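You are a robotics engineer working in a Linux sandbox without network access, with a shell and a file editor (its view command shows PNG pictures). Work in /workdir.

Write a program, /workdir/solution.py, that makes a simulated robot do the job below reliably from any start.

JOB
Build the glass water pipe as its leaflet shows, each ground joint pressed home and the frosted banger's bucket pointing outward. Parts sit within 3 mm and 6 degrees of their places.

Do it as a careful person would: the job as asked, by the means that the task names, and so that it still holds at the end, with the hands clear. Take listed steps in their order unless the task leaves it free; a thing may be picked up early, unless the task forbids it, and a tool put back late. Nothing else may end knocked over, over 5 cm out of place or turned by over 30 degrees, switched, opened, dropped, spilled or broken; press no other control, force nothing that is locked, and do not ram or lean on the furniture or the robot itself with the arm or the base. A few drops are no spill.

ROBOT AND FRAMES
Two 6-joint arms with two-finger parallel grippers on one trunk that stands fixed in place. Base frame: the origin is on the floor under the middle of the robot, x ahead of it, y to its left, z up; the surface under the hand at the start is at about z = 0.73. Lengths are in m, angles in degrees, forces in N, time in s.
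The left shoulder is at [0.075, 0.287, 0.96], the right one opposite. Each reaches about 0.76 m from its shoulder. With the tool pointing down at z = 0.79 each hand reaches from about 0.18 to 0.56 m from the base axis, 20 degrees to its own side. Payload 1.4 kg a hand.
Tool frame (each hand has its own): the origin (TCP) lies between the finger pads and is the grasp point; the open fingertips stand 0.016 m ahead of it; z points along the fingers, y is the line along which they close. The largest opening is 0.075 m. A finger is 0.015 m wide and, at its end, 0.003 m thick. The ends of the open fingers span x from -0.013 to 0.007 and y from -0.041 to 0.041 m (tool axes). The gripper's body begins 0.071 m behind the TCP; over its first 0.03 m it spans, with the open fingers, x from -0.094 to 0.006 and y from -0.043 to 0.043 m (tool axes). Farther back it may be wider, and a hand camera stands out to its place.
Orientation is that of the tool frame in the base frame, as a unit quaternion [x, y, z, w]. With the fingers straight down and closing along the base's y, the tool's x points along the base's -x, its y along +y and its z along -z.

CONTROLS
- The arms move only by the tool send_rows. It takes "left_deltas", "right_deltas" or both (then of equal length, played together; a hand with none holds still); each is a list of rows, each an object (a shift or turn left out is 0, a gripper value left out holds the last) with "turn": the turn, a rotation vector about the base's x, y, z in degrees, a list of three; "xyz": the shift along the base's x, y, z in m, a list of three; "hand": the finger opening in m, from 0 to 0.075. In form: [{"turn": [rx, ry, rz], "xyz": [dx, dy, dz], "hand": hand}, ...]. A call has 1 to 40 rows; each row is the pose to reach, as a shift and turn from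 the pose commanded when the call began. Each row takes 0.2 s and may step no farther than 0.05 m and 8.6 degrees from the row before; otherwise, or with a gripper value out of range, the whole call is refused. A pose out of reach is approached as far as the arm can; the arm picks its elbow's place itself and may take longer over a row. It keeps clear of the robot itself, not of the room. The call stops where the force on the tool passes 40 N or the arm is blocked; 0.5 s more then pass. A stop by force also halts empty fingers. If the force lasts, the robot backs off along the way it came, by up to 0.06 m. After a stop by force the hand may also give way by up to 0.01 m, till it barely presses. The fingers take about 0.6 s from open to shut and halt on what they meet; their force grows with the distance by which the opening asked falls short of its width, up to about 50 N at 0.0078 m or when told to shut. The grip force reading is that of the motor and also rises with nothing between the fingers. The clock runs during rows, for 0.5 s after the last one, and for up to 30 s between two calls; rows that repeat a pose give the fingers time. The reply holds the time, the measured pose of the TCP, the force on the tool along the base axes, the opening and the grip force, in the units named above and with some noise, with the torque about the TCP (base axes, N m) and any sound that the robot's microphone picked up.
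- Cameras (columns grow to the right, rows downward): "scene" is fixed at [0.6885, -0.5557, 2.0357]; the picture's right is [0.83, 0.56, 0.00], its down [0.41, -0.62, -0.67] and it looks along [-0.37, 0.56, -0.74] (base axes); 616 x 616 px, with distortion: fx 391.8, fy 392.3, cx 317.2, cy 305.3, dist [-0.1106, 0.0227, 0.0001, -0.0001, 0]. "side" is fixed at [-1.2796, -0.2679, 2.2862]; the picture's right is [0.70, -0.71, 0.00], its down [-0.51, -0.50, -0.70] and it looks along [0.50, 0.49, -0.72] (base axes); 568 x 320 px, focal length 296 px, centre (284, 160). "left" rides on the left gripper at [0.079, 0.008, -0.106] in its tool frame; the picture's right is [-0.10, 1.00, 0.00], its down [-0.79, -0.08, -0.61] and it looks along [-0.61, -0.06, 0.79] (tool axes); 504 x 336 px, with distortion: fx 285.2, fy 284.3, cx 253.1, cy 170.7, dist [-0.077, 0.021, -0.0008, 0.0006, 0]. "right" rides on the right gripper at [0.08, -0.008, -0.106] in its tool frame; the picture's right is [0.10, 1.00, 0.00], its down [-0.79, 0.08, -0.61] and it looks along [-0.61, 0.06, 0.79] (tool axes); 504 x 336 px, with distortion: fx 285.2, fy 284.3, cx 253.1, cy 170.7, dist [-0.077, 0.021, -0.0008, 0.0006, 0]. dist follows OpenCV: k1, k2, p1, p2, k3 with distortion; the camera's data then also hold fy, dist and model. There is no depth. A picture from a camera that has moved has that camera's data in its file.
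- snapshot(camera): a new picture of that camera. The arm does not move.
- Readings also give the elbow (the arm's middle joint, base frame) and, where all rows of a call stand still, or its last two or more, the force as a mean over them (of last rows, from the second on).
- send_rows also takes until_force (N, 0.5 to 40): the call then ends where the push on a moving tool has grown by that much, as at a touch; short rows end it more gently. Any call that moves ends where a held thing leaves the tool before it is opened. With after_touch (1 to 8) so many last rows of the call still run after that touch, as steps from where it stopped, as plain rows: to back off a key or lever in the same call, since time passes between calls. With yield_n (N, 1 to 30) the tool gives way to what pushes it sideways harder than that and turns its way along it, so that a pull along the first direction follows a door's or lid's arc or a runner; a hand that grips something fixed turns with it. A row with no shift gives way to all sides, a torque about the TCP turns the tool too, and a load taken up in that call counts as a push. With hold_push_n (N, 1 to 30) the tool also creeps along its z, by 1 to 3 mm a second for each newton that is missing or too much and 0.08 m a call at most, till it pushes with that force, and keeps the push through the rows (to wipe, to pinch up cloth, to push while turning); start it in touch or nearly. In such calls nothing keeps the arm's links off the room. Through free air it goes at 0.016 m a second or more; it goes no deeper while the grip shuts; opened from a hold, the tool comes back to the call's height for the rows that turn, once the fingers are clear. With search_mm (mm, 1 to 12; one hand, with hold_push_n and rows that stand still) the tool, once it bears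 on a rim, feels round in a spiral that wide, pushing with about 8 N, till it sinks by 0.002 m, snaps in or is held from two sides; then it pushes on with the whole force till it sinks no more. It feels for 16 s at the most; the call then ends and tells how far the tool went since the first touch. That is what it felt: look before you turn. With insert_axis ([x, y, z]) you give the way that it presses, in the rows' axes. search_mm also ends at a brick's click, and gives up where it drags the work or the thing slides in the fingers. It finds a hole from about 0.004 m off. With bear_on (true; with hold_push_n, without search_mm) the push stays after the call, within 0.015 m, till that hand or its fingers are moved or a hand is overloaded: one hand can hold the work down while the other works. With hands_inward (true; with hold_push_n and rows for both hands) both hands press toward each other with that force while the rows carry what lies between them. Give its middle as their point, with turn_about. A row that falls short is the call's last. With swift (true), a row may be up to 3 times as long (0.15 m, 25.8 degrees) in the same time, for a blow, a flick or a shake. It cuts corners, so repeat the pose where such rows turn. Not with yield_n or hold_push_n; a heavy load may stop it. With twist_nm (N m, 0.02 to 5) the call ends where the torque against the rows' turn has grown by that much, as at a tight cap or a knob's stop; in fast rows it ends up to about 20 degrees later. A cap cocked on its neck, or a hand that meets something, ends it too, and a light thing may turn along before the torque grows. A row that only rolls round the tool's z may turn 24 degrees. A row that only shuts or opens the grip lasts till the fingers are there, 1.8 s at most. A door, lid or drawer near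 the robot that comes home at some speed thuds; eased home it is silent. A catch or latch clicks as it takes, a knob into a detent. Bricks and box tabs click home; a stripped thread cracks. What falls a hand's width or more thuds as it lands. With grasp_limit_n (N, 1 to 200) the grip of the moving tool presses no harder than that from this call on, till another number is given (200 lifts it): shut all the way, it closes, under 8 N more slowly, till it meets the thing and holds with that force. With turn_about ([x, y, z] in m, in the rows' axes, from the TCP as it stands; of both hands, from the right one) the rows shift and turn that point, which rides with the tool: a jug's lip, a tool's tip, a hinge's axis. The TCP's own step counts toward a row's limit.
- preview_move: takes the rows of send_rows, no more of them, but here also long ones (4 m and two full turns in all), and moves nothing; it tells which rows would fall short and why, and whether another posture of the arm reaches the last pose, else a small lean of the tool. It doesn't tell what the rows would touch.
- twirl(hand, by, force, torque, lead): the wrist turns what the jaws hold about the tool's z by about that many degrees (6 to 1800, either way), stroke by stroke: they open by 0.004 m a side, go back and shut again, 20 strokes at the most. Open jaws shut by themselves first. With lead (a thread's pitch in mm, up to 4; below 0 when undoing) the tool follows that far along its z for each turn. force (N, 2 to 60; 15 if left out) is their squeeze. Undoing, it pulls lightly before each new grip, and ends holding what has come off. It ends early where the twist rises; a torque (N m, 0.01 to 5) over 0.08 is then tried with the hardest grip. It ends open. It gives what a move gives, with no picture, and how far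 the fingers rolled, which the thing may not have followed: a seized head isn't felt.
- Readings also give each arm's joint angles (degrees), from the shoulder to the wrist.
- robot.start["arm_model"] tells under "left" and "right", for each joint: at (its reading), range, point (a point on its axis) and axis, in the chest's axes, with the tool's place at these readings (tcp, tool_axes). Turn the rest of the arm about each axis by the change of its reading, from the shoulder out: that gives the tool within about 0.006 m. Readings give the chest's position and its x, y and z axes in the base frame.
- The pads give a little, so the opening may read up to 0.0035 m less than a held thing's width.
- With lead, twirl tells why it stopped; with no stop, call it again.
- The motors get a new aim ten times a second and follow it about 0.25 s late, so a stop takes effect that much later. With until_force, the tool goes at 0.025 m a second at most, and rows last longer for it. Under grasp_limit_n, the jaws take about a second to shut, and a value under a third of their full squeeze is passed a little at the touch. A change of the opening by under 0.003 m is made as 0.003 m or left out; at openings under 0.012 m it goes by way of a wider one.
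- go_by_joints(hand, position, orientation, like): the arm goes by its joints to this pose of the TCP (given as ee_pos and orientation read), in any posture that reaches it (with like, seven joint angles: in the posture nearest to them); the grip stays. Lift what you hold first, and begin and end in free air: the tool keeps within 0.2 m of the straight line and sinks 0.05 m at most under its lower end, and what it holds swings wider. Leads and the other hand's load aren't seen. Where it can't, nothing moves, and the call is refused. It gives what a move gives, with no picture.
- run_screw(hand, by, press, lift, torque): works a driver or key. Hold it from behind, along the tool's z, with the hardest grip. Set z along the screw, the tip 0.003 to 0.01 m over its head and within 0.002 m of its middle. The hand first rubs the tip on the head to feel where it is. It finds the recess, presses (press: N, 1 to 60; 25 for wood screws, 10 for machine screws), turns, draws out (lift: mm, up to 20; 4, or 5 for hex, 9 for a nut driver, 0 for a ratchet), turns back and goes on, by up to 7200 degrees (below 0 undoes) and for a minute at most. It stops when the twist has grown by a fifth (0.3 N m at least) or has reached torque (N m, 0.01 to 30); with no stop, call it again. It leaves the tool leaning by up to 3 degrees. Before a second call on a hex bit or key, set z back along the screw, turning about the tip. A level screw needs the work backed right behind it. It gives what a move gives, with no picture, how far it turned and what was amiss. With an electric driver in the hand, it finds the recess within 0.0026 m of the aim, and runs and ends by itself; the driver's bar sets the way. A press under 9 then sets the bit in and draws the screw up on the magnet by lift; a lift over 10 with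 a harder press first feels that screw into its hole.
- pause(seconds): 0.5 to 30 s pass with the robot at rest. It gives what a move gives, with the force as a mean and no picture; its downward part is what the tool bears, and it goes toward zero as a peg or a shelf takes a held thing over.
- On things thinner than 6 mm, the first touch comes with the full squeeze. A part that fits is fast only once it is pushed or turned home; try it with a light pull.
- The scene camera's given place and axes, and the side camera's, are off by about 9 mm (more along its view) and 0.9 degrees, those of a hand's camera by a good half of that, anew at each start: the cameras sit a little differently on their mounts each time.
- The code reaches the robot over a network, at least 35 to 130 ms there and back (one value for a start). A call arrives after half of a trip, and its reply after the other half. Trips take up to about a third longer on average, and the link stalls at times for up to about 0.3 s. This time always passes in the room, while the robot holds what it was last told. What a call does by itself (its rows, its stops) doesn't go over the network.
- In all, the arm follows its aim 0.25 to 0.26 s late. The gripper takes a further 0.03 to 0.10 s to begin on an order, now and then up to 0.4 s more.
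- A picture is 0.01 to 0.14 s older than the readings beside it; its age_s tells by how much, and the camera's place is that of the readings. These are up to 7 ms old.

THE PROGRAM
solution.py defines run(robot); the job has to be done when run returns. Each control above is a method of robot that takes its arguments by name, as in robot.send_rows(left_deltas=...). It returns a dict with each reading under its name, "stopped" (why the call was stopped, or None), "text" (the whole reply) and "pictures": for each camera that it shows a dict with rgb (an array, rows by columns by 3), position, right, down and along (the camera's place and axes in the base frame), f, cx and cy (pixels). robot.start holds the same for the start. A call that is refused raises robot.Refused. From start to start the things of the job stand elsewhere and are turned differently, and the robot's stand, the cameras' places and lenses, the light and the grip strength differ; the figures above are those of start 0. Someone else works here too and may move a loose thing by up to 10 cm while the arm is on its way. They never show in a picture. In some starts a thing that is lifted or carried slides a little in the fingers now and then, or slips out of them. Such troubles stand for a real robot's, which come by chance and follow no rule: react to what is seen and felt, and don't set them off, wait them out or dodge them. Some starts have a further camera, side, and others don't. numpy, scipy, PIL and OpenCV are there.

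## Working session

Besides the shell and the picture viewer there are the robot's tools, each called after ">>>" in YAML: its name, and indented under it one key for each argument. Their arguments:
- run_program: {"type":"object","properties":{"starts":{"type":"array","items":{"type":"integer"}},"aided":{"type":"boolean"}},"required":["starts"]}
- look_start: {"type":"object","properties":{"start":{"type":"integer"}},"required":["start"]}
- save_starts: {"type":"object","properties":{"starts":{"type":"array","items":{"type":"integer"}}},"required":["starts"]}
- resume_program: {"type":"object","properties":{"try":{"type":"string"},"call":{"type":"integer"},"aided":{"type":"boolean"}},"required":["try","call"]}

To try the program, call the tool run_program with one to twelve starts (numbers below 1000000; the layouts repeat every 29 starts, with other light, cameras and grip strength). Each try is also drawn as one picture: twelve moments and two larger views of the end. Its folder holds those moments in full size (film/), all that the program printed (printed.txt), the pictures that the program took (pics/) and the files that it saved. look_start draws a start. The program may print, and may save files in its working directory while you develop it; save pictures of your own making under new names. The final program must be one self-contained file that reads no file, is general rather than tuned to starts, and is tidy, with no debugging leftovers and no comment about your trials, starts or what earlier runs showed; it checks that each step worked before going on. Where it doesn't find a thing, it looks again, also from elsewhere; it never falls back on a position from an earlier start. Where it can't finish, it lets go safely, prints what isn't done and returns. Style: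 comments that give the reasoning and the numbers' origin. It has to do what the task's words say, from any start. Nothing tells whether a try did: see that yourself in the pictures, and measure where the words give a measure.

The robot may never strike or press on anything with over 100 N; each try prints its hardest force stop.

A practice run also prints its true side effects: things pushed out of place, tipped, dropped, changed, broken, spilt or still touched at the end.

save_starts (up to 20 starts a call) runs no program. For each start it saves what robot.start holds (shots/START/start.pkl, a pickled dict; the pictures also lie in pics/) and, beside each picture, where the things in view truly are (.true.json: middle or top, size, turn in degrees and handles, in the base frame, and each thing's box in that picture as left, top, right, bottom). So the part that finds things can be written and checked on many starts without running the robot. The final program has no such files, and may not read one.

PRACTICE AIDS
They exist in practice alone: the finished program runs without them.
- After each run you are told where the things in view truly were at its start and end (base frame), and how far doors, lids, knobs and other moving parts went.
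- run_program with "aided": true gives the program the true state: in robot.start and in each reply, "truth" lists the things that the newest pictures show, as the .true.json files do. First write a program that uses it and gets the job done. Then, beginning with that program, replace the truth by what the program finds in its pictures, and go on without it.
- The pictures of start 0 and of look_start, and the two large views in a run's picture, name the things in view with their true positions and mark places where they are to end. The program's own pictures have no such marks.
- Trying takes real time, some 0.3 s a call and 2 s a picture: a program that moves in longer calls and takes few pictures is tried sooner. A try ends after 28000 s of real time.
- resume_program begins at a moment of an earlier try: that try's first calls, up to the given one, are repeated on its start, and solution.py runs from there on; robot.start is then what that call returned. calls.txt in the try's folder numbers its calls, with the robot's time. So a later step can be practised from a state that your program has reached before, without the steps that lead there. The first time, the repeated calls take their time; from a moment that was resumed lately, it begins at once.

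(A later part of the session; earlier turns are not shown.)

```bash
cd /workdir; cat src/65_eyes.py
```

```text
# ----------------------------------------------------------------------------- finding things

# Spreads for World.loosen: mm along and degrees about x, y and z.
STANDING = np.array([1, 1, 0, 0, 0, 0.4])           # per mm by which a rack or the base may have slid
ROLLING = np.array([1, 1, 0.1, 0.3, 0.3, 2])        # the same for a loose part
SLIPPING = np.array([1, 0.1, 1, 0.2, 1.5, 0.2])     # the same between the pads, in the tool's axes
IN_SOCKET = np.array([0.3, 0.3, 1, 0.8, 0.8, 1.5])  # the same in a hole
LYING = np.array([1, 1, 0.6, 1.5, 1.5, 2])          # a loose part seen afresh, which may lean on something


class Window:
    """What a view shows around a place, on a square grid of rays, for judging one body's poses there."""

    def __init__(self, world, view, body, centre):
        camera = view.arm.camera
        self.body, self.eye = body, camera[:3, 3]
        grid = np.transpose(combinations(*[np.linspace(-1.5, 1.5, 40) * body.radius] * 2))
        self.rays = unit(centre - self.eye + grid @ swing(UP, unit(centre - self.eye))[:, :2].T)
        pixels = view.project(camera, self.eye + self.rays)
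        self.depth = np.where(view.inside(pixels) & (self.rays @ camera[:3, 2] > 0.5), np.inf, 0)
        self.weight = ((self.depth > 0).mean() + 1e-3) / max(length(centre - self.eye), 0.15) ** 2
        if body.solids is RACK:
            self.depth[sample(view.clutter, (pixels[None] - 0.5) / 2)[0] > 0.5] = 0
        for owner, solid, pose in world.screens(view.arm):
            if owner is not body:
                hit = first_hit([solid], pose, self.eye, self.rays)
                # In front of something with the same look, the body would not show either.
                self.depth = np.minimum(self.depth, np.where(np.isfinite(hit) & (solid.look in body.looks), 0, hit))
        self.chance = sum(view.chance(look, pixels[None])[0] for look in body.looks) * (self.depth > 0)

    def overlap(self, pose):
        """Area that both the pose and the picture give to the body, and area that either does."""
        hit = first_hit(self.body.solids, pose, self.eye, self.rays)
        shows = hit < self.depth
        both, unseen = self.chance[shows].sum(), np.isfinite(hit).sum() - shows.sum()
        return self.weight * np.array([both, shows.sum() + self.chance.sum() - both + 0.05 * unseen + 1])


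def likeness(windows, pose):
    both, either = sum(window.overlap(pose) for window in windows)
    return both / either


class Eyes:
    """Keeps the world's poses true to the hand cameras' pictures."""

    def __init__(self, world, hands):
        self.world, self.hands = world, hands

    def look(self, *arms):
        views = [self.hands.picture(arm) for arm in arms]
        self.update(views)
        return views

    def update(self, views):
        world = self.world
        bodies = [body for body in world.bodies.values() if not body.lost and body.solids is not LEAFLET]
        for body in bodies:
            if body.parent is None or isinstance(body.parent, Arm):
                self.doubt(body, 0.2 if body.parent is None else 0.6)
        world.fit(views, bodies)

    def doubt(self, body, by):
        """Allow for the body's having moved by some mm, in the ways that its support lets it."""
        if isinstance(body.parent, Arm):
            self.world.loosen(body, by * SLIPPING, body.parent.pose)
        elif body.parent is not None:
            self.world.loosen(body, by * IN_SOCKET, body.pose)
        else:
            self.world.loosen(body, by * (ROLLING if body.name in SEATS else STANDING))

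    def confirm(self, body, views):
        """Whether the views show the body where it is thought to be, after following a small move of it."""
        world = self.world
        for by in (4, 12):
            before, saved = world.agreement(views, body), world.save()
            if before > 0.7:
                break
            self.doubt(body, by)
            self.update(views)
            if world.agreement(views, body) < max(before + 0.1, 0.55):
                world.restore(saved)
        return world.agreement(views, body) > 0.45

    def follow_swing(self, part, views):
        """A part that is held at a thin place can swing between the pads, farther than a fit would follow it."""
        world, arm, pads = self.world, part.parent, frame(5 * MM * UP)
        before, saved = world.agreement(views, part), world.save()
        windows = self.windows(part, views, (part.centre + arm.pose[:3, 3]) / 2)
        swings = pads @ frame(axes=turn(np.outer(np.arange(-90, 91, 6) * DEG, (0, 1, 0)))) @ inverse(pads) @ part.local
        best = max(before + 0.3, 0.45), saved
        for pose in sorted(arm.pose @ swings, key=lambda pose: -likeness(windows, pose))[:3]:
            part.local = inverse(arm.pose) @ self.climb(part, windows, pose, [0, 2, 4], arm.pose[:3, :3])[1]
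            self.doubt(part, 3)
            self.update(views)
            best = max(best, (world.agreement(views, part), world.save()), key=lambda result: result[0])
            world.restore(saved)
        world.restore(best[1])

    def refute(self, body, views):
        """Whether the views ought to show a good stretch of the body's outline, and do not."""
        return not self.confirm(body, views) and len(self.world.shown(views, body)) > 25

    def revise(self, older):
        """Give older views the benefit of what has been learnt about the arms' lasting errors since."""
        for view in older:
            view.arm.restore(np.r_[self.world.arms[view.arm.side].errors[:18], view.arm.errors[18:]], 0)

    def windows(self, body, views, centre):
        return [Window(self.world, view, body, centre) for view in views]

    def blobs(self, body, view):
        """Rays to the largest patches of the body's look that nothing known accounts for."""
        camera, chance = view.arm.camera, view.chances[body.solids[0].look].copy()
        rows, columns = np.nonzero(chance > 0.1)
        rays = view.rays(camera, np.c_[columns, rows] * 2 + 0.5)
        for owner, solid, pose in self.world.screens(view.arm):
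            if owner is not body and solid.look in body.looks:
                hit = np.isfinite(first_hit([solid], pose, camera[:3, 3], rays))
                chance[rows[hit], columns[hit]] = 0
        patches = cv2.GaussianBlur(chance, (0, 0), 2) > 0.3
        _, _, stats, centres = cv2.connectedComponentsWithStats(patches.astype(np.uint8))
        rays = view.rays(camera, centres[1 + np.argsort(-stats[1:, cv2.CC_STAT_AREA])] * 2 + 0.5)
        x, y, _ = (camera[:3, 3] + rays * (TABLE_Z + body.middle[2] - camera[2, 3]) / np.minimum(rays[:, 2:], -0.01)).T
        return rays[(x > 0.12) & (x < 1) & (abs(y) < BENCH_HALF_WIDTH)][:3]

    def at_rest(self, body, sights):
        """For each sight (eye and ray), poses with the body's middle on it: a stack for the table, one for a rack's top."""
        if body.name in SEATS:
            rests = np.r_[rest_poses(body), frame(-body.middle * (1, 1, 0))[None]]
            poses = (upright((0, 0, 0), np.arange(18) * 20 * DEG)[:, None] @ rests).reshape(-1, 4, 4)
        else:
            poses = upright((0, 0, 0), np.arange(-30, 31, 15) * DEG)  # these face the robot, more or less
        heights = carry(poses, body.middle)[:, 2]
        for (eye, ray), level in itertools.product(sights, (0, RACK_TOP) if body.name in SEATS else (0,)):
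            spots = eye + np.outer((TABLE_Z + level + heights - eye[2]) / min(ray[2], -0.01), ray)
            spot = spots.mean(0)
            on_rack = any(clearance_from(RACK, rack.pose, spot[None])[0] < body.radius
                          for rack in self.world.racks.values() if not rack.lost)
            if on_rack or not level:
                yield spot, shifted(poses, spots - np.outer(heights, UP))

    @staticmethod
    def at_any_tilt(part, sights):
        """A part that has fallen may lean on anything: stacks of poses for the spots where most of the sights cross."""
        spots = np.zeros((0, 3))
        for (a, u), (b, v) in itertools.combinations(sights, 2):
            if length(np.cross(u, v)) > 0.3:
                s, t, gap = np.linalg.solve(np.c_[u, -v, unit(np.cross(u, v))], b - a)
                if abs(gap) < 0.5 * part.radius and min(s, t) > 0.05 and (a + s * u)[2] > TABLE_Z:
                    spots = np.r_[spots, [(a + s * u + b + t * v) / 2]]
        axes = Rotation.random(150 if part.round else 900, 0).as_matrix()
        for _ in range(3):
            if len(spots):
                near = length(spots[:, None] - spots) < 0.4 * part.radius
                near = near[near.sum(1).argmax()]
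                spot, spots = spots[near].mean(0), spots[~near]
                yield spot, frame(spot, axes) @ frame(-part.middle)

    def suits(self, body, spot):
        """The racks look alike, and are told apart by their side."""
        return all(side * spot[1] > 0.05 for side, rack in self.world.racks.items() if rack is body)

    @staticmethod
    def climb(body, windows, pose, ways, axes=np.eye(3)):
        """Move the pose in these ways (shifts 0 to 2, turns 3 to 5) for as long as that makes it more like the pictures."""
        best, stride = likeness(windows, pose), 0.3
        steps = np.r_[np.eye(6)[ways], -np.eye(6)[ways]] * np.repeat([body.radius, 1], 3)
        while stride > 0.02:
            about = frame(carry(pose, body.middle), axes)
            tries = [about @ nudge(stride * step) @ inverse(about) @ pose for step in steps]
            values = [likeness(windows, each) for each in tries]
            if max(values) > best + 0.002:
                best, pose = max(values), tries[np.argmax(values)]
            else:
                stride /= 2
        return best, pose

    @staticmethod
    def distinct(body, guesses, count, apart):
        """The best so many guesses (likeness, pose and so on) that lie this angle apart, or as far in place.
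        A round body's spin makes no difference, or one pose would crowd out all others."""
        marks, kept = body.middle + body.radius * np.array([UP, -UP, (not body.round, 0, 0)]), []
        for guess in sorted(guesses, key=lambda guess: -guess[0]):
            gaps = (length(carry(guess[1] - other[1], marks)).max() for other in kept)
            if len(kept) < count and all(gap > apart * body.radius for gap in gaps):
                kept.append(guess)
        return kept

    def likeliest(self, body, views, stacks, ways):
        """The best few poses that the stacks lead to. A climb bridges some 20 degrees, so its starts are spread out."""
        found, spots = [], []
        for spot, poses in stacks:
            if self.suits(body, spot) and all(length(spot - other) > 0.25 * body.radius for other in spots):
                spots.append(spot)
                windows = sorted(self.windows(body, views, spot), key=lambda window: -window.weight * window.chance.sum())[:3]
                found += [(likeness(windows, pose), pose, windows) for pose in poses]
        found = self.distinct(body, found, 14, 35 * DEG)
        found = [self.climb(body, windows, pose, ways) for value, pose, windows in found if value > 0.5 * found[0][0] > 0.06]
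        return [pose for _, pose in self.distinct(body, found, 5 if body.name in SEATS else 1, 15 * DEG)]

    def trial(self, body, views, parent, pose, bonus=0.0):
        """Fit the body to the views from this pose on. Gives its likeness then and that state of the world."""
        world, saved = self.world, self.world.save()
        world.put(body, parent, pose, 2 * IN_SOCKET if parent else 5 * LYING if body.name in SEATS else 30 * STANDING)
        if body.solids is not LEAFLET:
            world.fit(views, [body])
        result = likeness(self.windows(body, views, body.centre), body.pose) + bonus, world.save()
        world.restore(saved)
        return result

    def find(self, body, views, least=0.55):
        """Search the views for the body, wherever it may rest. Tells whether a pose was at least this like them."""
        world = self.world
        sights = [(view.arm.camera[:3, 3], ray) for view in views for ray in self.blobs(body, view)]
        poses = self.likeliest(body, views, self.at_rest(body, sights), [0, 1, 5])
        results = [self.trial(body, views, None, pose) for pose in poses + ([body.pose] if body.known and not body.parent else [])]
        # In a hole less of a part shows, and a likeness is less likely to be chance; at a free tilt it is more so.
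        results += [self.trial(body, views, *hole, bonus=0.2) for hole in world.holes(body)]
        if body.name in SEATS and all(value < 0.72 for value, _ in results):
            poses = self.likeliest(body, views, self.at_any_tilt(body, sights), slice(6))
            results += [self.trial(body, views, None, pose, bonus=-0.04) for pose in poses]
        value, best = max(results, key=lambda result: result[0], default=(0, None))
        if value > least:
            world.restore(best)
            world.loosen(body, 1.5 * (IN_SOCKET if body.parent else LYING if body.name in SEATS else STANDING))
        return value > least

    def find_fixtures(self, views, older):
        """Find the base and the racks, or find them anew where they fit badly."""
        for body in (self.world.base, *self.world.racks.values()):
            # Until both cameras have seen the base, they disagree by centimetres, so each is taken alone.
            for chosen in [views + older] if older else [[view] for view in views]:
                if body.lost or older and self.world.agreement(views + older, body) < 0.6:
                    self.find(body, chosen)
                    self.update(views)
                    self.revise(older)
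        if self.world.bench is None and not self.world.base.lost:
            self.world.bench = frame(self.world.base.pose[:3, 3])

    def fill_racks(self, parts, views):
        """Put those of the parts in their holes in the racks that the views show there."""
        world, saved = self.world, {part: (part.parent, part.local, part.missed) for part in parts}
        parts = [part for part in parts if not world.racks[SLOTS[part.name][0]].lost]
        for part in parts:
            rack = world.racks[SLOTS[part.name][0]]
            world.put(part, rack, rack.pose @ slot_pose(part.name), IN_SOCKET * (1, 1, 0.3, 1, 1, 1), rack.pose @ slot_pose(part.name))
        for part in [part for part in parts if likeness(self.windows(part, views, part.centre), part.pose) < 0.3]:
            part.parent, part.local, part.missed = saved[part]


def frozen(views):
    """The views with their cameras fixed where they stand now, for use after the arms have moved on."""
    for view in views:
        view.arm = copy.copy(view.arm)
    return views
```

```bash
cd /workdir; cat > t_regain.py <<'E'

def run(robot):
    class R:
        Refused=robot.Refused
        def __getattr__(s,n):
            f=getattr(robot,n)
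            def g(**k):
                r=f(**k)
                keys=('stops so','clock','left_','right_','chest','head','left joints','right joints','hardest press')
                print('   ',n,np.round(r['left_ee_pos'],4),r.get('left_mean force',r.get('left_contact_force')),' | '.join(l for l in r['text'].split('\n') if not l.startswith(keys))[:150])
                return r
            return g
    r=R();st=dict(robot.start);st['pictures']={n:robot.snapshot(camera=n)['pictures'][n] for n in('left','right')};r.start=st
    w=World();h=Hands(r,w);arm=w.arms[1]
    print('press on');print(h.glide(arm,shifted(arm.pose,-.012*UP),stride=.003,still=3))
    print('hold');print(h.aim_for(arm,arm.q,still=3))
    print('open');print(h.fingers(arm,arm.opening+.02))
    print('back');print(h.glide(arm,backed_off(arm.pose,.09),still=3));print('lag',np.round((h.aim[arm]-arm.q)/DEG,1))
    print('up');print(h.glide(arm,shifted(arm.pose,.05*UP),still=3));print('lag',np.round((h.aim[arm]-arm.q)/DEG,1))
E
cat src/[0-9]*.py t_regain.py > solution.py; python3 -c "import ast;ast.parse(open('solution.py').read())"
```

```text
(no output)
```

>>> resume_program:
  try: "029_start6036"
  call: 302

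```text
start 6036: the program ran to its end; ended at 468 s after 9 calls; force stops 0; side effects: none; picture: runs/034_start6036/film.png
truly, at the start (base frame, m): honeycomb diffuser middle [0.408, 0.209, 0.757], turned -88.0 degrees; honeycomb diffuser middle [0.418, -0.293, 0.757], turned -102.0 degrees; banger liner middle [0.447, -0.16, 0.752], turned -102.0 degrees; bubble cap middle [0.433, -0.226, 0.771], turned -102.0 degrees; bowl lid middle [0.405, 0.277, 0.764], turned -88.0 degrees; long downstem middle [0.532, 0.214, 0.774], turned -88.0 degrees; reclaim catcher middle [0.568, -0.187, 0.771], turned -102.0 degrees; blue chamber middle [0.539, -0.319, 0.778], turned -102.0 degrees; small ash catcher middle [0.529, 0.282, 0.777], turned -88.0 degrees; frosted banger middle [0.503, -0.197, 0.765], turned -102.0 degrees; short downstem middle [0.491, 0.435, 0.741], turned 162.0 degrees; green chamber middle [0.527, 0.35, 0.778], turned -88.0 degrees; round bowl middle [0.467, 0.279, 0.762], turned -88.0 degrees; straight mouthpiece middle [0.554, -0.253, 0.787], turned -102.0 degrees; pipe base middle [0.498, 0.02, 0.772], turned -90.0 degrees; first bamboo rack middle [0.467, 0.279, 0.744], turned -88.0 degrees
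truly, at the end (base frame, m): honeycomb diffuser middle [0.418, -0.293, 0.757], turned -102.0 degrees; banger liner middle [0.447, -0.16, 0.752], turned -102.0 degrees; bubble cap middle [0.433, -0.226, 0.771], turned -102.0 degrees; bowl lid middle [0.405, 0.277, 0.764], turned -88.0 degrees; long downstem middle [0.494, 0.108, 0.793], turned -121.0 degrees; reclaim catcher middle [0.461, -0.049, 0.821], turned -76.0 degrees; blue chamber middle [0.477, 0.029, 0.835], turned -130.0 degrees; small ash catcher middle [0.494, 0.108, 0.852], turned -118.0 degrees; frosted banger middle [0.455, -0.073, 0.861], turned -102.0 degrees; short downstem middle [0.491, 0.435, 0.741], turned 162.0 degrees; green chamber middle [0.527, 0.35, 0.778], turned -88.0 degrees; round bowl middle [0.467, 0.279, 0.762], turned -88.0 degrees; straight mouthpiece middle [0.554, -0.253, 0.787], turned -102.0 degrees; pipe base middle [0.477, 0.029, 0.772], turned -102.0 degrees; second bamboo rack middle [0.493, -0.24, 0.744], turned -102.0 degrees; first bamboo rack middle [0.467, 0.279, 0.744], turned -88.0 degrees
press on
    send_rows [ 0.4943 -0.0821  0.8879] [-2.9, 2.7, 13.4] left hand out of reach, approached as far as the arm can: row 2 (row 2: the arm would meet the other arm; short by 0.005 m and 0.0 degrees)
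    pause [ 0.4943 -0.0822  0.8879] [-3.23, 2.77, 13.55] 
False
hold
    send_rows [ 0.4943 -0.0822  0.8879] [-3.29, 2.48, 13.43] 
True
open
    send_rows [ 0.4903 -0.0719  0.852 ] [2.01, -0.31, 5.47] 
True
back
    send_rows [ 0.4455 -0.0071  0.8676] [4.41, -4.57, -4.53] 
True
lag [-0.3 -5.7 -6.8  0.6 -1.6  0.2]
up
    send_rows [0.429  0.012  0.9197] [0.24, 0.47, -2.15] 
True
lag [  0.1  -2.6 -10.4  -1.8  -2.5  -0.8]
```

```bash
cd /workdir; cat runs/034_start6036/calls.txt | tail -12; cat runs/033_start6036/printed.txt | cut -c1-400; python3 - <<'E'
s=open('t_regain.py').read()
s=s.replace("                r=f(**k)\n","                try: r=f(**k)\n                except robot.Refused as e:\n                    print('   REFUSED',n,k if n!='send_rows' else '',e);raise\n")
s=s[:s.index("    print('hold')")]
open('t_regain.py','w').write(s)
E
cat src/[0-9]*.py t_regain.py > solution.py
```

```text
299 447.5 s send_rows
300 451.1 s send_rows
301 454.5 s send_rows
302 457.0 s send_rows
303 457.1 s snapshot
304 457.2 s snapshot
305 458.2 s send_rows
306 460.3 s pause
307 461.7 s send_rows
308 463.5 s send_rows
309 466.3 s send_rows
310 468.4 s send_rows
start [0.4943, -0.0821, 0.8879] [-3.8, 2.9, 13.1] [39.3, 44.8, 0.0, 70.3, 27.5, 71.6, -49.2] | left hand out of reach, approached as far as the arm can: row 10 (row 10: the arm would meet the other arm; short by 0.005 m and 1.0 degrees) | heard: snap stopped= None
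pause [0.4943, -0.0822, 0.8879] [-3.43, 2.56, 13.61] [39.3, 44.8, 0.0, 70.3, 27.5, 71.6, -49.2] |  stopped= None
['stopped', 'text', 'left hand would fall short', 'pictures']
preview down None None None | left hand would fall short: row 1, 2, 3, 4, 5 (row 1: the arm would meet the other arm; short by 0.004 m and 0.0 degrees; no clear posture reaches the last pose from here; it does with the tool turned by [1.0, 13.0, -7.0] degrees about the base axes) stopped= None
preview up None None None | every row is in reach stopped= None
zero rows [0.4943, -0.0822, 0.8879] [-3.19, 2.74, 13.55] [39.3, 44.8, 0.0, 70.2, 27.5, 71.6, -49.2] |  stopped= None
by joints [0.4954, -0.0833, 0.8925] [-2.9, 2.1, 1.1] [39.3, 44.5, 0.0, 70.1, 27.3, 71.7, -49.2] |  stopped= None
pause [0.4958, -0.0828, 0.8926] [-1.55, 1.22, 1.09] [39.3, 44.5, 0.0, 70.1, 27.3, 71.7, -49.2] |  stopped= None
open [0.4954, -0.0822, 0.8913] [0.37, 0.16, 0.39] [39.2, 44.5, 0.0, 70.4, 27.1, 71.7, -49.2] |  stopped= None
```

>>> resume_program:
  try: "029_start6036"
  call: 302

```text
start 6036: the program ran to its end; ended at 460 s after 5 calls; force stops 0; side effects: pipe banger is still touched; picture: runs/035_start6036/film.png
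truly, at the start (base frame, m): honeycomb diffuser middle [0.408, 0.209, 0.757], turned -88.0 degrees; honeycomb diffuser middle [0.418, -0.293, 0.757], turned -102.0 degrees; banger liner middle [0.447, -0.16, 0.752], turned -102.0 degrees; bubble cap middle [0.433, -0.226, 0.771], turned -102.0 degrees; bowl lid middle [0.405, 0.277, 0.764], turned -88.0 degrees; long downstem middle [0.532, 0.214, 0.774], turned -88.0 degrees; reclaim catcher middle [0.568, -0.187, 0.771], turned -102.0 degrees; blue chamber middle [0.539, -0.319, 0.778], turned -102.0 degrees; small ash catcher middle [0.529, 0.282, 0.777], turned -88.0 degrees; frosted banger middle [0.503, -0.197, 0.765], turned -102.0 degrees; short downstem middle [0.491, 0.435, 0.741], turned 162.0 degrees; green chamber middle [0.527, 0.35, 0.778], turned -88.0 degrees; round bowl middle [0.467, 0.279, 0.762], turned -88.0 degrees; straight mouthpiece middle [0.554, -0.253, 0.787], turned -102.0 degrees; pipe base middle [0.498, 0.02, 0.772], turned -90.0 degrees; first bamboo rack middle [0.467, 0.279, 0.744], turned -88.0 degrees
truly, at the end (base frame, m): honeycomb diffuser middle [0.418, -0.293, 0.757], turned -102.0 degrees; banger liner middle [0.447, -0.16, 0.752], turned -102.0 degrees; bubble cap middle [0.433, -0.226, 0.771], turned -102.0 degrees; bowl lid middle [0.405, 0.277, 0.764], turned -88.0 degrees; long downstem middle [0.498, 0.1, 0.793], turned -109.0 degrees; reclaim catcher middle [0.498, -0.06, 0.821], turned -64.0 degrees; blue chamber middle [0.498, 0.02, 0.835], turned -118.0 degrees; small ash catcher middle [0.498, 0.1, 0.852], turned -106.0 degrees; frosted banger middle [0.498, -0.085, 0.861], turned -90.0 degrees; short downstem middle [0.491, 0.435, 0.741], turned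 162.0 degrees; green chamber middle [0.527, 0.35, 0.778], turned -88.0 degrees; round bowl middle [0.467, 0.279, 0.762], turned -88.0 degrees; straight mouthpiece middle [0.554, -0.253, 0.787], turned -102.0 degrees; pipe base middle [0.498, 0.02, 0.772], turned -90.0 degrees; second bamboo rack middle [0.493, -0.24, 0.744], turned -102.0 degrees; pipe leaflet middle [0.747, 0.055, 0.863], turned -95.0 degrees
press on
    send_rows [ 0.4943 -0.0821  0.8879] [-2.9, 2.7, 13.4] left hand out of reach, approached as far as the arm can: row 2 (row 2: the arm would meet the other arm; short by 0.005 m and 0.0 degrees)
   REFUSED go_by_joints {'hand': 'left', 'position': [0.4943, -0.0821, 0.8879], 'orientation': [0.689, 0.634, -0.124, 0.329], 'like': [39.3, 44.8, 0.0, 70.3, 27.5, 71.6, -49.2]} it found no way there; nothing moved
    pause [ 0.4943 -0.0822  0.8879] [-3.23, 2.77, 13.55] 
False
```

```bash
cd /workdir; grep -rhoa "[a-z]* hand out of reach[^|]*" runs/*/log.txt runs/*/printed.txt 2>/dev/null | cut -c1-260 | sort | uniq -c | sort -rn | head -30
cat > t_short.py <<'E'
import pickle,glob,re,sys
import numpy as np
for f in sorted(glob.glob('runs/*/rec.pkl')):
    try: d=pickle.load(open(f,'rb'))
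    except Exception as e: continue
    rec=d['rec'] if isinstance(d,dict) else d
    for k,e in enumerate(rec):
        t=e['r'].get('text','')
        if 'out of reach' in t:
            l=[x for x in t.split('\n') if 'out of reach' in x][0]
            rows=[v for a,v in e['args'].items() if a.endswith('deltas')][0]
            print(f[5:20],e['n'],len(rows),'rows, took %.1f s'%(e['r']['clock']-rec[k-1]['r'].get('clock',0)),l[:300])
E
timeout 200 python3 t_short.py | head -30
```

```text
      3 right hand out of reach, approached as far as the arm can: row 1 (row 1: the arm can't take that pose from this posture; short by 0.0 m and 3.0 degrees)
      2 left hand out of reach, approached as far as the arm can: row 2 (row 2: the arm would meet the other arm; short by 0.005 m and 0.0 degrees)
      1 right hand out of reach, approached as far as the arm can: row 32 (row 32: the arm would meet the other arm; short by 0.017 m and 3.0 degrees)
      1 left hand out of reach, approached as far as the arm can: row 3 (row 3: joint 4 at its end (1 is at the shoulder); short by 0.01 m and 0.0 degrees)
      1 left hand out of reach, approached as far as the arm can: row 2 (row 2: the arm would meet the other arm; short by 0.015 m and 1.0 degrees)
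      1 left hand out of reach, approached as far as the arm can: row 10 (row 10: the arm would meet the other arm; short by 0.005 m and 1.0 degrees) 
      1 left hand out of reach, approached as far as the arm can: row 10 (row 10: the arm would meet the other arm; short by 0.005 m and 1.0 degrees)
      1 left hand out of reach, approached as far as the arm can: row 1 (row 1: joint 4 at its end (1 is at the shoulder); short by 0.003 m and 1.0 degrees)
010_start10/rec 309 2 rows, took 315.8 s right hand out of reach, approached as far as the arm can: row 1 (row 1: the arm can't take that pose from this posture; short by 0.0 m and 4.0 degrees)
010_start17/rec 87 6 rows, took 1.4 s left hand out of reach, approached as far as the arm can: row 4 (row 4: the arm would meet the robot's body; short by 0.011 m and 3.0 degrees)
010_start17/rec 89 8 rows, took 134.3 s left hand out of reach, approached as far as the arm can: row 1 (row 1: the arm would meet the robot's body; short by 0.031 m and 6.0 degrees)
010_start17/rec 171 7 rows, took 1.9 s right hand out of reach, approached as far as the arm can: row 5 (row 5: the arm would meet the robot's body; short by 0.04 m and 0.0 degrees)
010_start17/rec 173 3 rows, took 243.7 s right hand out of reach, approached as far as the arm can: row 1 (row 1: the arm would meet the robot's body; short by 0.018 m and 3.0 degrees)
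010_start17/rec 174 3 rows, took 0.8 s right hand out of reach, approached as far as the arm can: row 1 (row 1: the arm would meet the robot's body; short by 0.017 m and 3.0 degrees)
010_start17/rec 175 3 rows, took 0.7 s right hand out of reach, approached as far as the arm can: row 1 (row 1: the arm would meet the robot's body; short by 0.017 m and 3.0 degrees)
010_start17/rec 176 11 rows, took 2.2 s right hand out of reach, approached as far as the arm can: row 8 (row 8: the arm would meet the robot's body; short by 0.009 m and 2.0 degrees)
010_start17/rec 178 9 rows, took 249.1 s right hand out of reach, approached as far as the arm can: row 5 (row 5: the arm would meet the robot's body; short by 0.007 m and 1.0 degrees)
010_start17/rec 179 5 rows, took 0.8 s right hand out of reach, approached as far as the arm can: row 1 (row 1: the arm would meet the robot's body; short by 0.018 m and 3.0 degrees)
010_start17/rec 180 5 rows, took 0.8 s right hand out of reach, approached as far as the arm can: row 1 (row 1: the arm would meet the robot's body; short by 0.017 m and 3.0 degrees)
010_start17/rec 183 33 rows, took 257.5 s right hand out of reach, approached as far as the arm can: row 20 (row 20: joint 4 at its end (1 is at the shoulder); short by 0.01 m and 2.0 degrees)
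010_start17/rec 185 16 rows, took 258.4 s right hand out of reach, approached as far as the arm can: row 1 (row 1: joint 4 at its end (1 is at the shoulder); short by 0.035 m and 7.0 degrees)
010_start17/rec 192 17 rows, took 3.9 s right hand out of reach, approached as far as the arm can: row 16 (row 16: joint 4 at its end (1 is at the shoulder); short by 0.012 m and 3.0 degrees)
010_start27/rec 391 8 rows, took 2.2 s left hand out of reach, approached as far as the arm can: row 6 (row 6: the arm would meet the robot's body; short by 0.039 m and 0.0 degrees)
010_start27/rec 396 4 rows, took 1.2 s left hand out of reach, approached as far as the arm can: row 3 (row 3: the arm would meet the robot's body; short by 0.006 m and 2.0 degrees)
010_start27/rec 403 8 rows, took 436.6 s left hand out of reach, approached as far as the arm can: row 7 (row 7: the arm would meet the robot's body; short by 0.011 m and 1.0 degrees)
010_start27/rec 405 12 rows, took 437.5 s left hand out of reach, approached as far as the arm can: row 1 (row 1: the arm would meet the robot's body; short by 0.037 m and 2.0 degrees)
015_start35/rec 60 27 rows, took 107.8 s right hand out of reach, approached as far as the arm can: row 26 (row 26: the arm would meet the other arm; short by 0.011 m and 0.0 degrees)
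015_start36/rec 90 20 rows, took 170.7 s left hand out of reach, approached as far as the arm can: row 19 (row 19: the arm would meet the other arm; short by 0.007 m and 1.0 degrees)
016_start10/rec 9 5 rows, took 14.2 s left hand out of reach, approached as far as the arm can: row 3 (row 3: joint 4 at its end (1 is at the shoulder); short by 0.029 m and 4.0 degrees)
016_start10/rec 10 6 rows, took 1.4 s right hand out of reach, approached as far as the arm can: row 4 (row 4: joint 4 at its end (1 is at the shoulder); short by 0.017 m and 3.0 degrees)
016_start10/rec 64 28 rows, took 1.3 s left hand out of reach, approached as far as the arm can: row 3 (row 3: the arm would meet the robot's body; short by 0.011 m and 0.0 degrees)
016_start10/rec 67 5 rows, took 71.4 s left hand out of reach, approached as far as the arm can: row 1 (row 1: the arm would meet the robot's body; short by 0.005 m and 2.0 degrees)
016_start10/rec 68 5 rows, took 0.8 s left hand out of reach, approached as far as the arm can: row 1 (row 1: the arm would meet the robot's body; short by 0.004 m and 1.0 degrees)
016_start10/rec 76 32 rows, took 81.4 s left hand out of reach, approached as far as the arm can: row 15 (row 15: the arm can't take that pose from this posture; short by 0.016 m and 1.0 degrees)
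016_start10/rec 159 6 rows, took 193.0 s left hand out of reach, approached as far as the arm can: row 3 (row 3: joint 4 at its end (1 is at the shoulder); short by 0.007 m and 1.0 degrees)
016_start10/rec 160 6 rows, took 1.6 s right hand out of reach, approached as far as the arm can: row 5 (row 5: joint 4 at its end (1 is at the shoulder); short by 0.016 m and 2.0 degrees)
016_start10/rec 167 9 rows, took 203.6 s left hand out of reach, approached as far as the arm can: row 8 (row 8: joint 4 at its end (1 is at the shoulder); short by 0.008 m and 1.0 degrees)
016_start10/rec 171 7 rows, took 208.9 s left hand out of reach, approached as far as the arm can: row 1 (row 1: joint 4 at its end (1 is at the shoulder); short by 0.011 m and 2.0 degrees)Traceback (most recent call last):
  File "/workdir/t_short.py", line 12, in <module>
    print(f[5:20],e['n'],len(rows),'rows, took %.1f s'%(e['r']['clock']-rec[k-1]['r'].get('clock',0)),l[:300])
    ~~~~~^^^^^^^^^^^^^^^^^^^^^^^^^^^^^^^^^^^^^^^^^^^^^^^^^^^^^^^^^^^^^^^^^^^^^^^^^^^^^^^^^^^^^^^^^^^^^^^^^^^^^
BrokenPipeError: [Errno 32] Broken pipe
```

```bash
cd /workdir; export OMP_NUM_THREADS=1 OPENBLAS_NUM_THREADS=1; ls -d runs/*/rec.pkl | tail -5; cat devload.py | head -20; cat > t_lag.py <<'E'
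import pickle,glob,sys
exec(''.join(open(f).read() for f in sorted(glob.glob('src/[012]0*.py'))))
out=[]
for f in sorted(glob.glob('runs/*/rec.pkl'))[-14:]:
    d=pickle.load(open(f,'rb'));rec=d['rec'];bad=False;rows=[]
    for e,n in zip(rec,rec[1:]):
        r=e['r']
        if 'out of reach' in r.get('text',''): break
        if e['call']!='send_rows' or r['stopped'] or 'aim' not in n: continue
        name=[a for a in e['args'] if a.endswith('deltas')][0][:-7];side=1 if name=='left' else -1
        read=frame(r[name+'_ee_pos'],Rotation.from_quat(r[name+'_orientation']).as_matrix());q=joints_for(side,read)
        _,points,axes=forward(side,q);F=np.array(r[name+'_contact_force']);T=np.array(r[name+'_torque'])
        lag=-((np.cross(read[:3,3]-points,F)+T)*axes).sum(1)/STIFFNESS
        aim=forward(side,n['aim'][name])[0]
        s0,r0=between(read,aim);s1,r1=between(forward(side,q+lag)[0],aim)
        rows.append(np.r_[length(s0)*1e3,length(r0)/DEG,length(s1)*1e3,length(r1)/DEG,s1*1e3,F[2]])
    rows=np.array(rows);big=rows[:,0]>15
    print(f[5:20],len(rows),'median raw %.1f mm %.1f deg, by force %.1f mm %.1f deg'%tuple(np.median(rows[:,:4],0)),'max %.1f %.1f'%tuple(rows[:,2:4].max(0)),'| pressing',big.sum(),np.round(np.median(rows[big,:4],0),1),np.round(rows[big,2].max(),1),'mean',np.round(rows[:,4:7].mean(0),1))
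E
python3 t_lag.py
```

```text
runs/026_start5051/rec.pkl
runs/026_start5053/rec.pkl
runs/026_start5060/rec.pkl
runs/026_start5061/rec.pkl
runs/026_start5076/rec.pkl
import pickle,sys,glob,os,subprocess,time
_src=''.join(open(f).read() for f in sorted(glob.glob('/workdir/src/[0-9]*.py')))
open('/tmp/lib_%d.py'%os.getpid(),'w').write(_src)
exec(compile(_src,'/tmp/lib_%d.py'%os.getpid(),'exec'))
for _f in('devtruth.py','devrec.py'): exec(compile(open('/workdir/'+_f).read(),_f,'exec'))
from mont import mont
def load(run):
    p=glob.glob('/workdir/runs/%03d_*/rec.pkl'%run)[0] if isinstance(run,int) else run if run.endswith('.pkl') else '/workdir/runs/%s/rec.pkl'%run
    return pickle.load(open(p,'rb'))
def pic(e):
    c,p=next(iter(e['pics'].items()));p=dict(p);p['rgb']=cv2.imdecode(np.frombuffer(p['rgb'],np.uint8),1);return c,p
def restore(w,st):
    for s,a in w.arms.items():
        d=st['arms'][s];a.errors=d['errors']*('version' in st) if 'pose' not in d else np.zeros(24);a.opening=d['opening'];a.set_read(d['read'])
        if 'pose' in d: a.pose,a.mount=d['pose'],d['mount']
    nodes={n.name:n for n in w.nodes}
    if st['bodies']['base'][1] is not None: w.bench=frame(st['bodies']['base'][1][:3,3])
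    for b in w.bodies.values(): b.parent=b.local=None;b.missed=False
    for n,(p,l,*m) in st['bodies'].items():
        if n in w.bodies: b=w.bodies[n];b.parent=None if p is None else nodes[p];b.local=l;b.missed=bool(m and m[0])
025_start5018/r 441 median raw 3.1 mm 0.4 deg, by force 9.8 mm 2.2 deg max 60.4 14.5 | pressing 25 [36.   5.5  9.1  2. ] 19.7 mean [-0.1 -0.1 -0.3]
025_start5047/r 408 median raw 2.9 mm 0.4 deg, by force 9.6 mm 2.1 deg max 87.0 18.3 | pressing 23 [39.8  5.7  6.8  1.5] 19.4 mean [ 0.2 -0.4 -0.9]
026_start1505/r 471 median raw 3.0 mm 0.4 deg, by force 10.2 mm 2.3 deg max 77.2 18.1 | pressing 32 [39.5  5.9  6.6  1.4] 26.6 mean [ 0.2 -0.  -0.5]
026_start5018/r 521 median raw 3.1 mm 0.5 deg, by force 10.9 mm 2.4 deg max 76.6 15.2 | pressing 34 [34.4  5.6  8.3  1.8] 20.9 mean [ 0.5  0.3 -0.7]
026_start5040/r 456 median raw 2.8 mm 0.4 deg, by force 9.0 mm 2.0 deg max 61.1 13.9 | pressing 25 [34.8  5.4  8.   2. ] 23.9 mean [0.9 0.8 0.1]
026_start5041/r 398 median raw 2.8 mm 0.4 deg, by force 7.5 mm 1.7 deg max 54.5 12.3 | pressing 24 [32.7  4.8  6.2  1.4] 16.6 mean [ 0.8  0.2 -0.4]
026_start5042/r 484 median raw 2.9 mm 0.4 deg, by force 9.9 mm 2.3 deg max 71.5 15.8 | pressing 29 [33.1  5.5  6.1  1.1] 59.4 mean [1.2 0.1 0.3]
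026_start5045/r 457 median raw 3.0 mm 0.4 deg, by force 11.4 mm 2.6 deg max 78.0 16.1 | pressing 27 [41.9  7.5  8.9  1.9] 21.7 mean [ 1.2 -0.  -0.2]
026_start5047/r 520 median raw 2.9 mm 0.4 deg, by force 9.7 mm 2.1 deg max 60.2 13.1 | pressing 28 [40.8  6.1  8.5  1.7] 22.5 mean [-0.2 -0.6 -0.3]
026_start5051/r 522 median raw 3.1 mm 0.4 deg, by force 10.6 mm 2.4 deg max 62.4 14.1 | pressing 26 [42.3  7.3  9.9  2. ] 23.4 mean [ 0.6  0.4 -0. ]
026_start5053/r 461 median raw 2.7 mm 0.4 deg, by force 9.6 mm 2.2 deg max 53.1 12.8 | pressing 28 [37.   5.7  7.6  1.6] 24.2 mean [ 0.9 -0.5 -0.3]
026_start5060/r 404 median raw 2.6 mm 0.4 deg, by force 8.8 mm 2.1 deg max 54.7 12.8 | pressing 29 [36.7  5.7  6.8  1.3] 18.9 mean [-0.1 -0.1 -0.3]
026_start5061/r 477 median raw 3.1 mm 0.4 deg, by force 10.1 mm 2.3 deg max 74.9 17.6 | pressing 26 [46.3  7.8  9.8  2.1] 31.5 mean [-0.5  0.7 -0. ]
026_start5076/r 513 median raw 3.1 mm 0.4 deg, by force 10.9 mm 2.5 deg max 65.2 14.8 | pressing 26 [44.8  7.4  9.2  2.1] 29.8 mean [ 0.6  0.8 -0.5]
```

```bash
cd /workdir; export OMP_NUM_THREADS=1 OPENBLAS_NUM_THREADS=1; cat > t_short2.py <<'E'
import pickle,glob,re,sys
exec(''.join(open(f).read() for f in sorted(glob.glob('src/[012]0*.py'))))
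for f in sorted(glob.glob('runs/*/rec.pkl')):
    if f<'runs/015': continue
    try: d=pickle.load(open(f,'rb'))
    except Exception as e: continue
    rec=d['rec'] if isinstance(d,dict) else d
    for k,e in enumerate(rec):
        t=e['r'].get('text','')
        m=re.search(r"out of reach.*?row (\d+).*?short by ([\d.]+) m and ([\d.]+) deg",t)
        if m and 'aim' in e:
            name=[a for a in e['args'] if a.endswith('deltas')][0][:-7];side=1 if name=='left' else -1
            rows=e['args'][name+'_deltas'];a=e['aim'][name]
            start=forward(side,a)[0] if a.shape==(6,) else a
            poses=[start]+[moved_by(start,np.array(r['xyz']),np.array(r['turn'])*DEG) for r in rows]
            n,s,deg=int(m[1]),float(m[2]),float(m[3]);r=e['r']
            read=frame(r[name+'_ee_pos'],Rotation.from_quat(r[name+'_orientation']).as_matrix())
            sh,ro=between(poses[n],poses[n-1])
            share=min((s+deg*DEG*.1)/(length(sh)+.1*length(ro)+1e-6),1)
            est=moved_by(poses[n],share*sh,share*ro)
            g=lambda p:'%5.1f mm %4.1f deg'%(length(between(read,p)[0])*1e3,length(between(read,p)[1])/DEG)
            print(f[5:20],e['n'],'short %.0f %.0f'%(s*1e3,deg),'step %.0f'%(length(sh)*1e3),'row:',g(poses[n]),'prev:',g(poses[n-1]),'est:',g(est),t[t.index('(row'):][8:45])
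E
python3 t_short2.py | head -50
```

```text
015_start35/rec 60 short 11 0 step 22 row:  16.9 mm  0.4 deg prev:   5.0 mm  0.4 deg est:   6.0 mm  0.4 deg  the arm would meet the other arm; sh
015_start36/rec 90 short 7 1 step 24 row:  14.9 mm  1.7 deg prev:   9.6 mm  1.4 deg est:   7.9 mm  0.8 deg  the arm would meet the other arm; sh
016_start10/rec 9 short 29 4 step 35 row:  30.2 mm  4.4 deg prev:   4.7 mm  0.5 deg est:   1.8 mm  0.4 deg joint 4 at its end (1 is at the shoul
016_start10/rec 10 short 17 3 step 29 row:  17.1 mm  3.1 deg prev:  12.6 mm  1.0 deg est:   2.4 mm  0.6 deg joint 4 at its end (1 is at the shoul
016_start10/rec 64 short 11 0 step 12 row:  57.9 mm  8.4 deg prev:  64.0 mm  8.4 deg est:  63.6 mm  8.4 deg the arm would meet the robot's body; 
016_start10/rec 67 short 5 2 step 6 row: 268.6 mm  9.9 deg prev: 262.7 mm  8.1 deg est: 263.4 mm  8.3 deg the arm would meet the robot's body; 
016_start10/rec 68 short 4 1 step 4 row: 277.6 mm 12.7 deg prev: 274.3 mm 11.7 deg est: 274.3 mm 11.7 deg the arm would meet the robot's body; 
016_start10/rec 76 short 16 1 step 34 row: 268.8 mm 15.0 deg prev: 300.0 mm 14.7 deg est: 284.0 mm 14.8 deg  the arm can't take that pose from th
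016_start10/rec 159 short 7 1 step 28 row:   6.4 mm  1.5 deg prev:  22.2 mm  2.3 deg est:   1.5 mm  0.6 deg joint 4 at its end (1 is at the shoul
016_start10/rec 160 short 16 2 step 30 row:  16.7 mm  5.0 deg prev:  30.8 mm  3.8 deg est:  20.5 mm  3.9 deg joint 4 at its end (1 is at the shoul
016_start10/rec 167 short 8 1 step 31 row:  55.3 mm  9.6 deg prev:  83.9 mm  8.7 deg est:  62.6 mm  9.2 deg joint 4 at its end (1 is at the shoul
016_start10/rec 171 short 11 2 step 30 row:  62.1 mm  9.6 deg prev:  47.8 mm 10.9 deg est:  55.6 mm  9.6 deg joint 4 at its end (1 is at the shoul
016_start10/rec 172 short 31 6 step 30 row:  39.8 mm  8.8 deg prev:  17.7 mm  4.9 deg est:  17.7 mm  4.9 deg joint 4 at its end (1 is at the shoul
016_start10/rec 175 short 18 1 step 34 row: 202.7 mm 30.8 deg prev: 209.1 mm 31.8 deg est: 205.4 mm 31.3 deg joint 4 at its end (1 is at the shoul
016_start10/rec 176 short 18 1 step 35 row: 175.8 mm 36.3 deg prev: 187.7 mm 37.7 deg est: 181.2 mm 37.0 deg joint 4 at its end (1 is at the shoul
016_start10/rec 179 short 23 1 step 33 row: 185.5 mm 32.0 deg prev: 209.7 mm 30.0 deg est: 201.3 mm 30.7 deg joint 4 at its end (1 is at the shoul
016_start10/rec 180 short 12 1 step 34 row: 167.8 mm 36.6 deg prev: 189.6 mm 34.3 deg est: 175.2 mm 35.8 deg joint 4 at its end (1 is at the shoul
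016_start10/rec 191 short 11 0 step 10 row: 125.4 mm 41.5 deg prev: 134.5 mm 41.5 deg est: 134.5 mm 41.5 deg the arm would meet the robot's body; 
016_start10/rec 193 short 10 0 step 12 row: 189.4 mm 41.8 deg prev: 177.9 mm 41.8 deg est: 179.7 mm 41.8 deg the arm would meet the robot's body; 
016_start10/rec 194 short 11 0 step 11 row: 546.0 mm 42.0 deg prev: 535.8 mm 42.0 deg est: 536.4 mm 42.0 deg the arm would meet the robot's body; 
016_start10/rec 197 short 5 0 step 12 row: 667.4 mm 41.9 deg prev: 678.9 mm 41.8 deg est: 672.3 mm 41.9 deg  the arm can't take that pose from th
016_start10/rec 200 short 11 0 step 12 row: 647.5 mm 42.4 deg prev: 658.8 mm 42.4 deg est: 658.0 mm 42.4 deg  the arm can't take that pose from th
016_start10/rec 203 short 11 0 step 11 row: 599.3 mm 42.3 deg prev: 608.8 mm 42.3 deg est: 608.6 mm 42.3 deg the arm can't take that pose from thi
016_start10/rec 205 short 17 0 step 35 row: 593.4 mm 41.9 deg prev: 561.2 mm 42.7 deg est: 578.2 mm 42.3 deg  the arm would meet the robot's body;
016_start10/rec 206 short 30 1 step 34 row: 186.2 mm 18.2 deg prev: 180.5 mm 19.4 deg est: 180.9 mm 19.3 deg  joint 4 at its end (1 is at the shou
016_start10/rec 209 short 3 6 step 5 row: 142.8 mm 29.8 deg prev: 141.1 mm 36.9 deg est: 141.5 mm 35.1 deg  joint 6 at its end (1 is at the shou
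016_start10/rec 211 short 17 4 step 29 row: 135.1 mm 17.9 deg prev: 164.0 mm 11.8 deg est: 151.4 mm 14.3 deg  joint 4 at its end (1 is at the shou
016_start10/rec 212 short 32 3 step 34 row: 238.1 mm  8.4 deg prev: 267.7 mm 11.3 deg est: 266.3 mm 11.2 deg joint 4 at its end (1 is at the shoul
016_start10/rec 215 short 32 1 step 31 row:  70.3 mm 32.2 deg prev:  78.4 mm 32.1 deg est:  78.4 mm 32.1 deg joint 4 at its end (1 is at the shoul
016_start10/rec 219 short 28 4 step 28 row: 142.7 mm 32.3 deg prev: 168.3 mm 31.7 deg est: 168.2 mm 31.7 deg joint 4 at its end (1 is at the shoul
016_start10/rec 220 short 31 4 step 30 row: 152.8 mm  5.9 deg prev: 166.6 mm  3.8 deg est: 166.6 mm  3.8 deg joint 4 at its end (1 is at the shoul
016_start10/rec 228 short 22 3 step 32 row: 165.8 mm 19.0 deg prev: 169.8 mm 17.4 deg est: 168.0 mm 17.8 deg joint 4 at its end (1 is at the shoul
016_start10/rec 232 short 30 6 step 32 row: 223.4 mm 27.7 deg prev: 254.6 mm 31.7 deg est: 252.3 mm 31.4 deg joint 4 at its end (1 is at the shoul
016_start10/rec 239 short 12 1 step 33 row: 102.1 mm 36.3 deg prev:  71.8 mm 34.4 deg est:  90.8 mm 35.6 deg  joint 4 at its end (1 is at the shou
016_start10/rec 330 short 5 2 step 10 row:  87.9 mm 26.8 deg prev:  94.2 mm 23.3 deg est:  91.0 mm 25.0 deg the arm can't take that pose from thi
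016_start10/rec 332 short 7 2 step 9 row: 134.6 mm 35.1 deg prev: 126.1 mm 33.3 deg est: 127.3 mm 33.5 deg joint 4 at its end (1 is at the shoul
016_start10/rec 340 short 4 0 step 3 row: 128.7 mm 37.7 deg prev: 130.2 mm 37.7 deg est: 130.2 mm 37.7 deg joint 4 at its end (1 is at the shoul
016_start17/rec 9 short 14 2 step 28 row:  13.5 mm  2.5 deg prev:  14.7 mm  1.6 deg est:   0.6 mm  0.5 deg joint 4 at its end (1 is at the shoul
016_start17/rec 10 short 29 5 step 28 row:  29.3 mm  4.9 deg prev:   3.0 mm  0.7 deg est:   3.0 mm  0.7 deg joint 4 at its end (1 is at the shoul
016_start17/rec 47 short 12 0 step 12 row:  64.8 mm 10.2 deg prev:  71.0 mm 10.2 deg est:  70.9 mm 10.2 deg the arm would meet the robot's body; 
016_start17/rec 48 short 10 0 step 12 row: 329.4 mm 10.2 deg prev: 318.2 mm 10.2 deg est: 320.2 mm 10.2 deg the arm would meet the robot's body; 
016_start17/rec 51 short 3 0 step 3 row: 629.8 mm 10.5 deg prev: 629.1 mm 10.2 deg est: 629.2 mm 10.2 deg the arm would meet the robot's body; 
016_start17/rec 52 short 4 0 step 2 row: 631.0 mm 11.0 deg prev: 630.7 mm 10.9 deg est: 630.7 mm 10.9 deg the arm would meet the robot's body; 
016_start17/rec 57 short 7 0 step 12 row: 633.7 mm 10.8 deg prev: 633.2 mm 10.8 deg est: 633.4 mm 10.8 deg the arm would meet the robot's body; 
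016_start17/rec 174 short 16 2 step 34 row:  16.0 mm  2.4 deg prev:  18.4 mm  2.8 deg est:   1.3 mm  0.5 deg joint 4 at its end (1 is at the shoul
016_start17/rec 175 short 27 4 step 28 row:  27.5 mm  4.8 deg prev:   2.5 mm  0.6 deg est:   2.4 mm  0.8 deg joint 4 at its end (1 is at the shoul
016_start17/rec 182 short 12 2 step 34 row:  71.6 mm 13.4 deg prev: 103.4 mm 12.3 deg est:  83.2 mm 12.9 deg joint 4 at its end (1 is at the shoul
016_start17/rec 186 short 19 4 step 29 row:  87.7 mm 13.4 deg prev:  64.9 mm 13.8 deg est:  72.3 mm 13.3 deg joint 4 at its end (1 is at the shoul
016_start17/rec 187 short 20 4 step 30 row:  66.0 mm  9.9 deg prev:  48.5 mm  9.5 deg est:  53.1 mm  9.2 deg joint 4 at its end (1 is at the shoul
016_start17/rec 191 short 6 0 step 34 row: 207.7 mm 33.7 deg prev: 212.6 mm 34.8 deg est: 208.1 mm 33.9 deg joint 4 at its end (1 is at the shoulTraceback (most recent call last):
  File "/workdir/t_short2.py", line 22, in <module>
    print(f[5:20],e['n'],'short %.0f %.0f'%(s*1e3,deg),'step %.0f'%(length(sh)*1e3),'row:',g(poses[n]),'prev:',g(poses[n-1]),'est:',g(est),t[t.index('(row'):][8:45])
    ~~~~~^^^^^^^^^^^^^^^^^^^^^^^^^^^^^^^^^^^^^^^^^^^^^^^^^^^^^^^^^^^^^^^^^^^^^^^^^^^^^^^^^^^^^^^^^^^^^^^^^^^^^^^^^^^^^^^^^^^^^^^^^^^^^^^^^^^^^^^^^^^^^^^^^^^^^^^^^^^^
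BrokenPipeError: [Errno 32] Broken pipe
```

```bash
cd /workdir; python3 - <<'E'
p='src/60_motion.py';s=open(p).read()
old=s[s.index('    def play(self, arm, aims'):s.index('    @staticmethod\n    def paced')]
new='''    def play(self, arm, aims, opening=None, **options):
        """Send the arm through these joint aims, a row each. Tells whether it got through them all."""
        fingers = {} if opening is None else {"hand": float(np.clip(opening, 0, 0.075))}
        for first in range(0, len(aims), 40):
            batch, start = np.array(aims[first:first + 40]), forward(arm.side, self.aim[arm])[0]
            steps = [between(start, pose) for pose in forward(arm.side, batch)[0]]
            rows = [dict(fingers, xyz=shift.tolist(), turn=(rotvec / DEG).tolist()) for shift, rotvec in steps]
            try:
                self.note(self.robot.send_rows(**{arm.name + "_deltas": rows}, **options))
            except self.robot.Refused:
                return False
            short = re.search(r"out of reach.*?row (\\d+)", self.reply["text"])
            if self.reply["stopped"]:  # the robot then takes the poses where it is for its aims
                self.aim = {each: each.q for each in self.aim}
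            elif short:
                # The call has ended at that row, and the aim is about where the arm is. Only in a push does it
                # lie centimetres beyond, and then within one of the push's short steps from the row before.
                self.aim[arm] = [self.aim[arm], *batch][int(short[1]) - 1] if self.force(arm)[2] > TOUCH else arm.q
            else:
                self.aim[arm] = batch[-1]
                continue
            self.note(self.robot.pause(seconds=1.5))  # what has slipped out comes to rest, and the fingers shut
            return False
        return True

'''
s=s.replace(old,new)
s=s.replace('''--- moving

class Hands''','''--- moving

TOUCH = 3.5  # N; more than the joints' friction shows in the force along z


class Hands''')
open(p,'w').write(s)
p='src/70_task.py';s=open(p).read()
s=s.replace("TOUCH = 3.5      # N; more than the joints' friction shows in the force along z\n","");open(p,'w').write(s)
p='src/00_head.py';s=open(p).read()
s=s.replace("import lzma\n","import lzma\nimport re\n");open(p,'w').write(s)
E
diff -r src old/src26; grep -n "\bre\b" src/*.py | grep -v 90_ | head; cat src/[0-9]*.py > solution.py; python3 -m pyflakes solution.py 2>&1 | head; python3 -c "import ast;ast.parse(open('solution.py').read())"; cp solution.py old/final_c.py; cp -r src old/src27
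```

```text
diff -r src/00_head.py old/src26/00_head.py
14d13
< import re
diff -r src/60_motion.py old/src26/60_motion.py
3,5d2
< TOUCH = 3.5  # N; more than the joints' friction shows in the force along z
< 
< 
53,64c50,55
<             short = re.search(r"out of reach.*?row (\d+)", self.reply["text"])
<             if self.reply["stopped"]:  # the robot then takes the poses where it is for its aims
<                 self.aim = {each: each.q for each in self.aim}
<             elif short:
<                 # The call has ended at that row, and the aim is about where the arm is. Only in a push does it
<                 # lie centimetres beyond, and then within one of the push's short steps from the row before.
<                 self.aim[arm] = [self.aim[arm], *batch][int(short[1]) - 1] if self.force(arm)[2] > TOUCH else arm.q
<             else:
<                 self.aim[arm] = batch[-1]
<                 continue
<             self.note(self.robot.pause(seconds=1.5))  # what has slipped out comes to rest, and the fingers shut
<             return False
---
>             # After a stop, or a row that fell short, the robot takes the pose where it is for its aim.
>             if self.reply["stopped"] or "out of reach" in self.reply["text"]:
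>                 self.aim.update({each: each.q for each in (self.aim if self.reply["stopped"] else [arm])})
>                 self.note(self.robot.pause(seconds=1.5))  # what has slipped out comes to rest, and the fingers shut
>                 return False
>             self.aim[arm] = batch[-1]
diff -r src/70_task.py old/src26/70_task.py
11a12
> TOUCH = 3.5      # N; more than the joints' friction shows in the force along z
src/00_head.py:14:import re
src/60_motion.py:53:            short = re.search(r"out of reach.*?row (\d+)", self.reply["text"])
python3.13: No module named pyflakes
```

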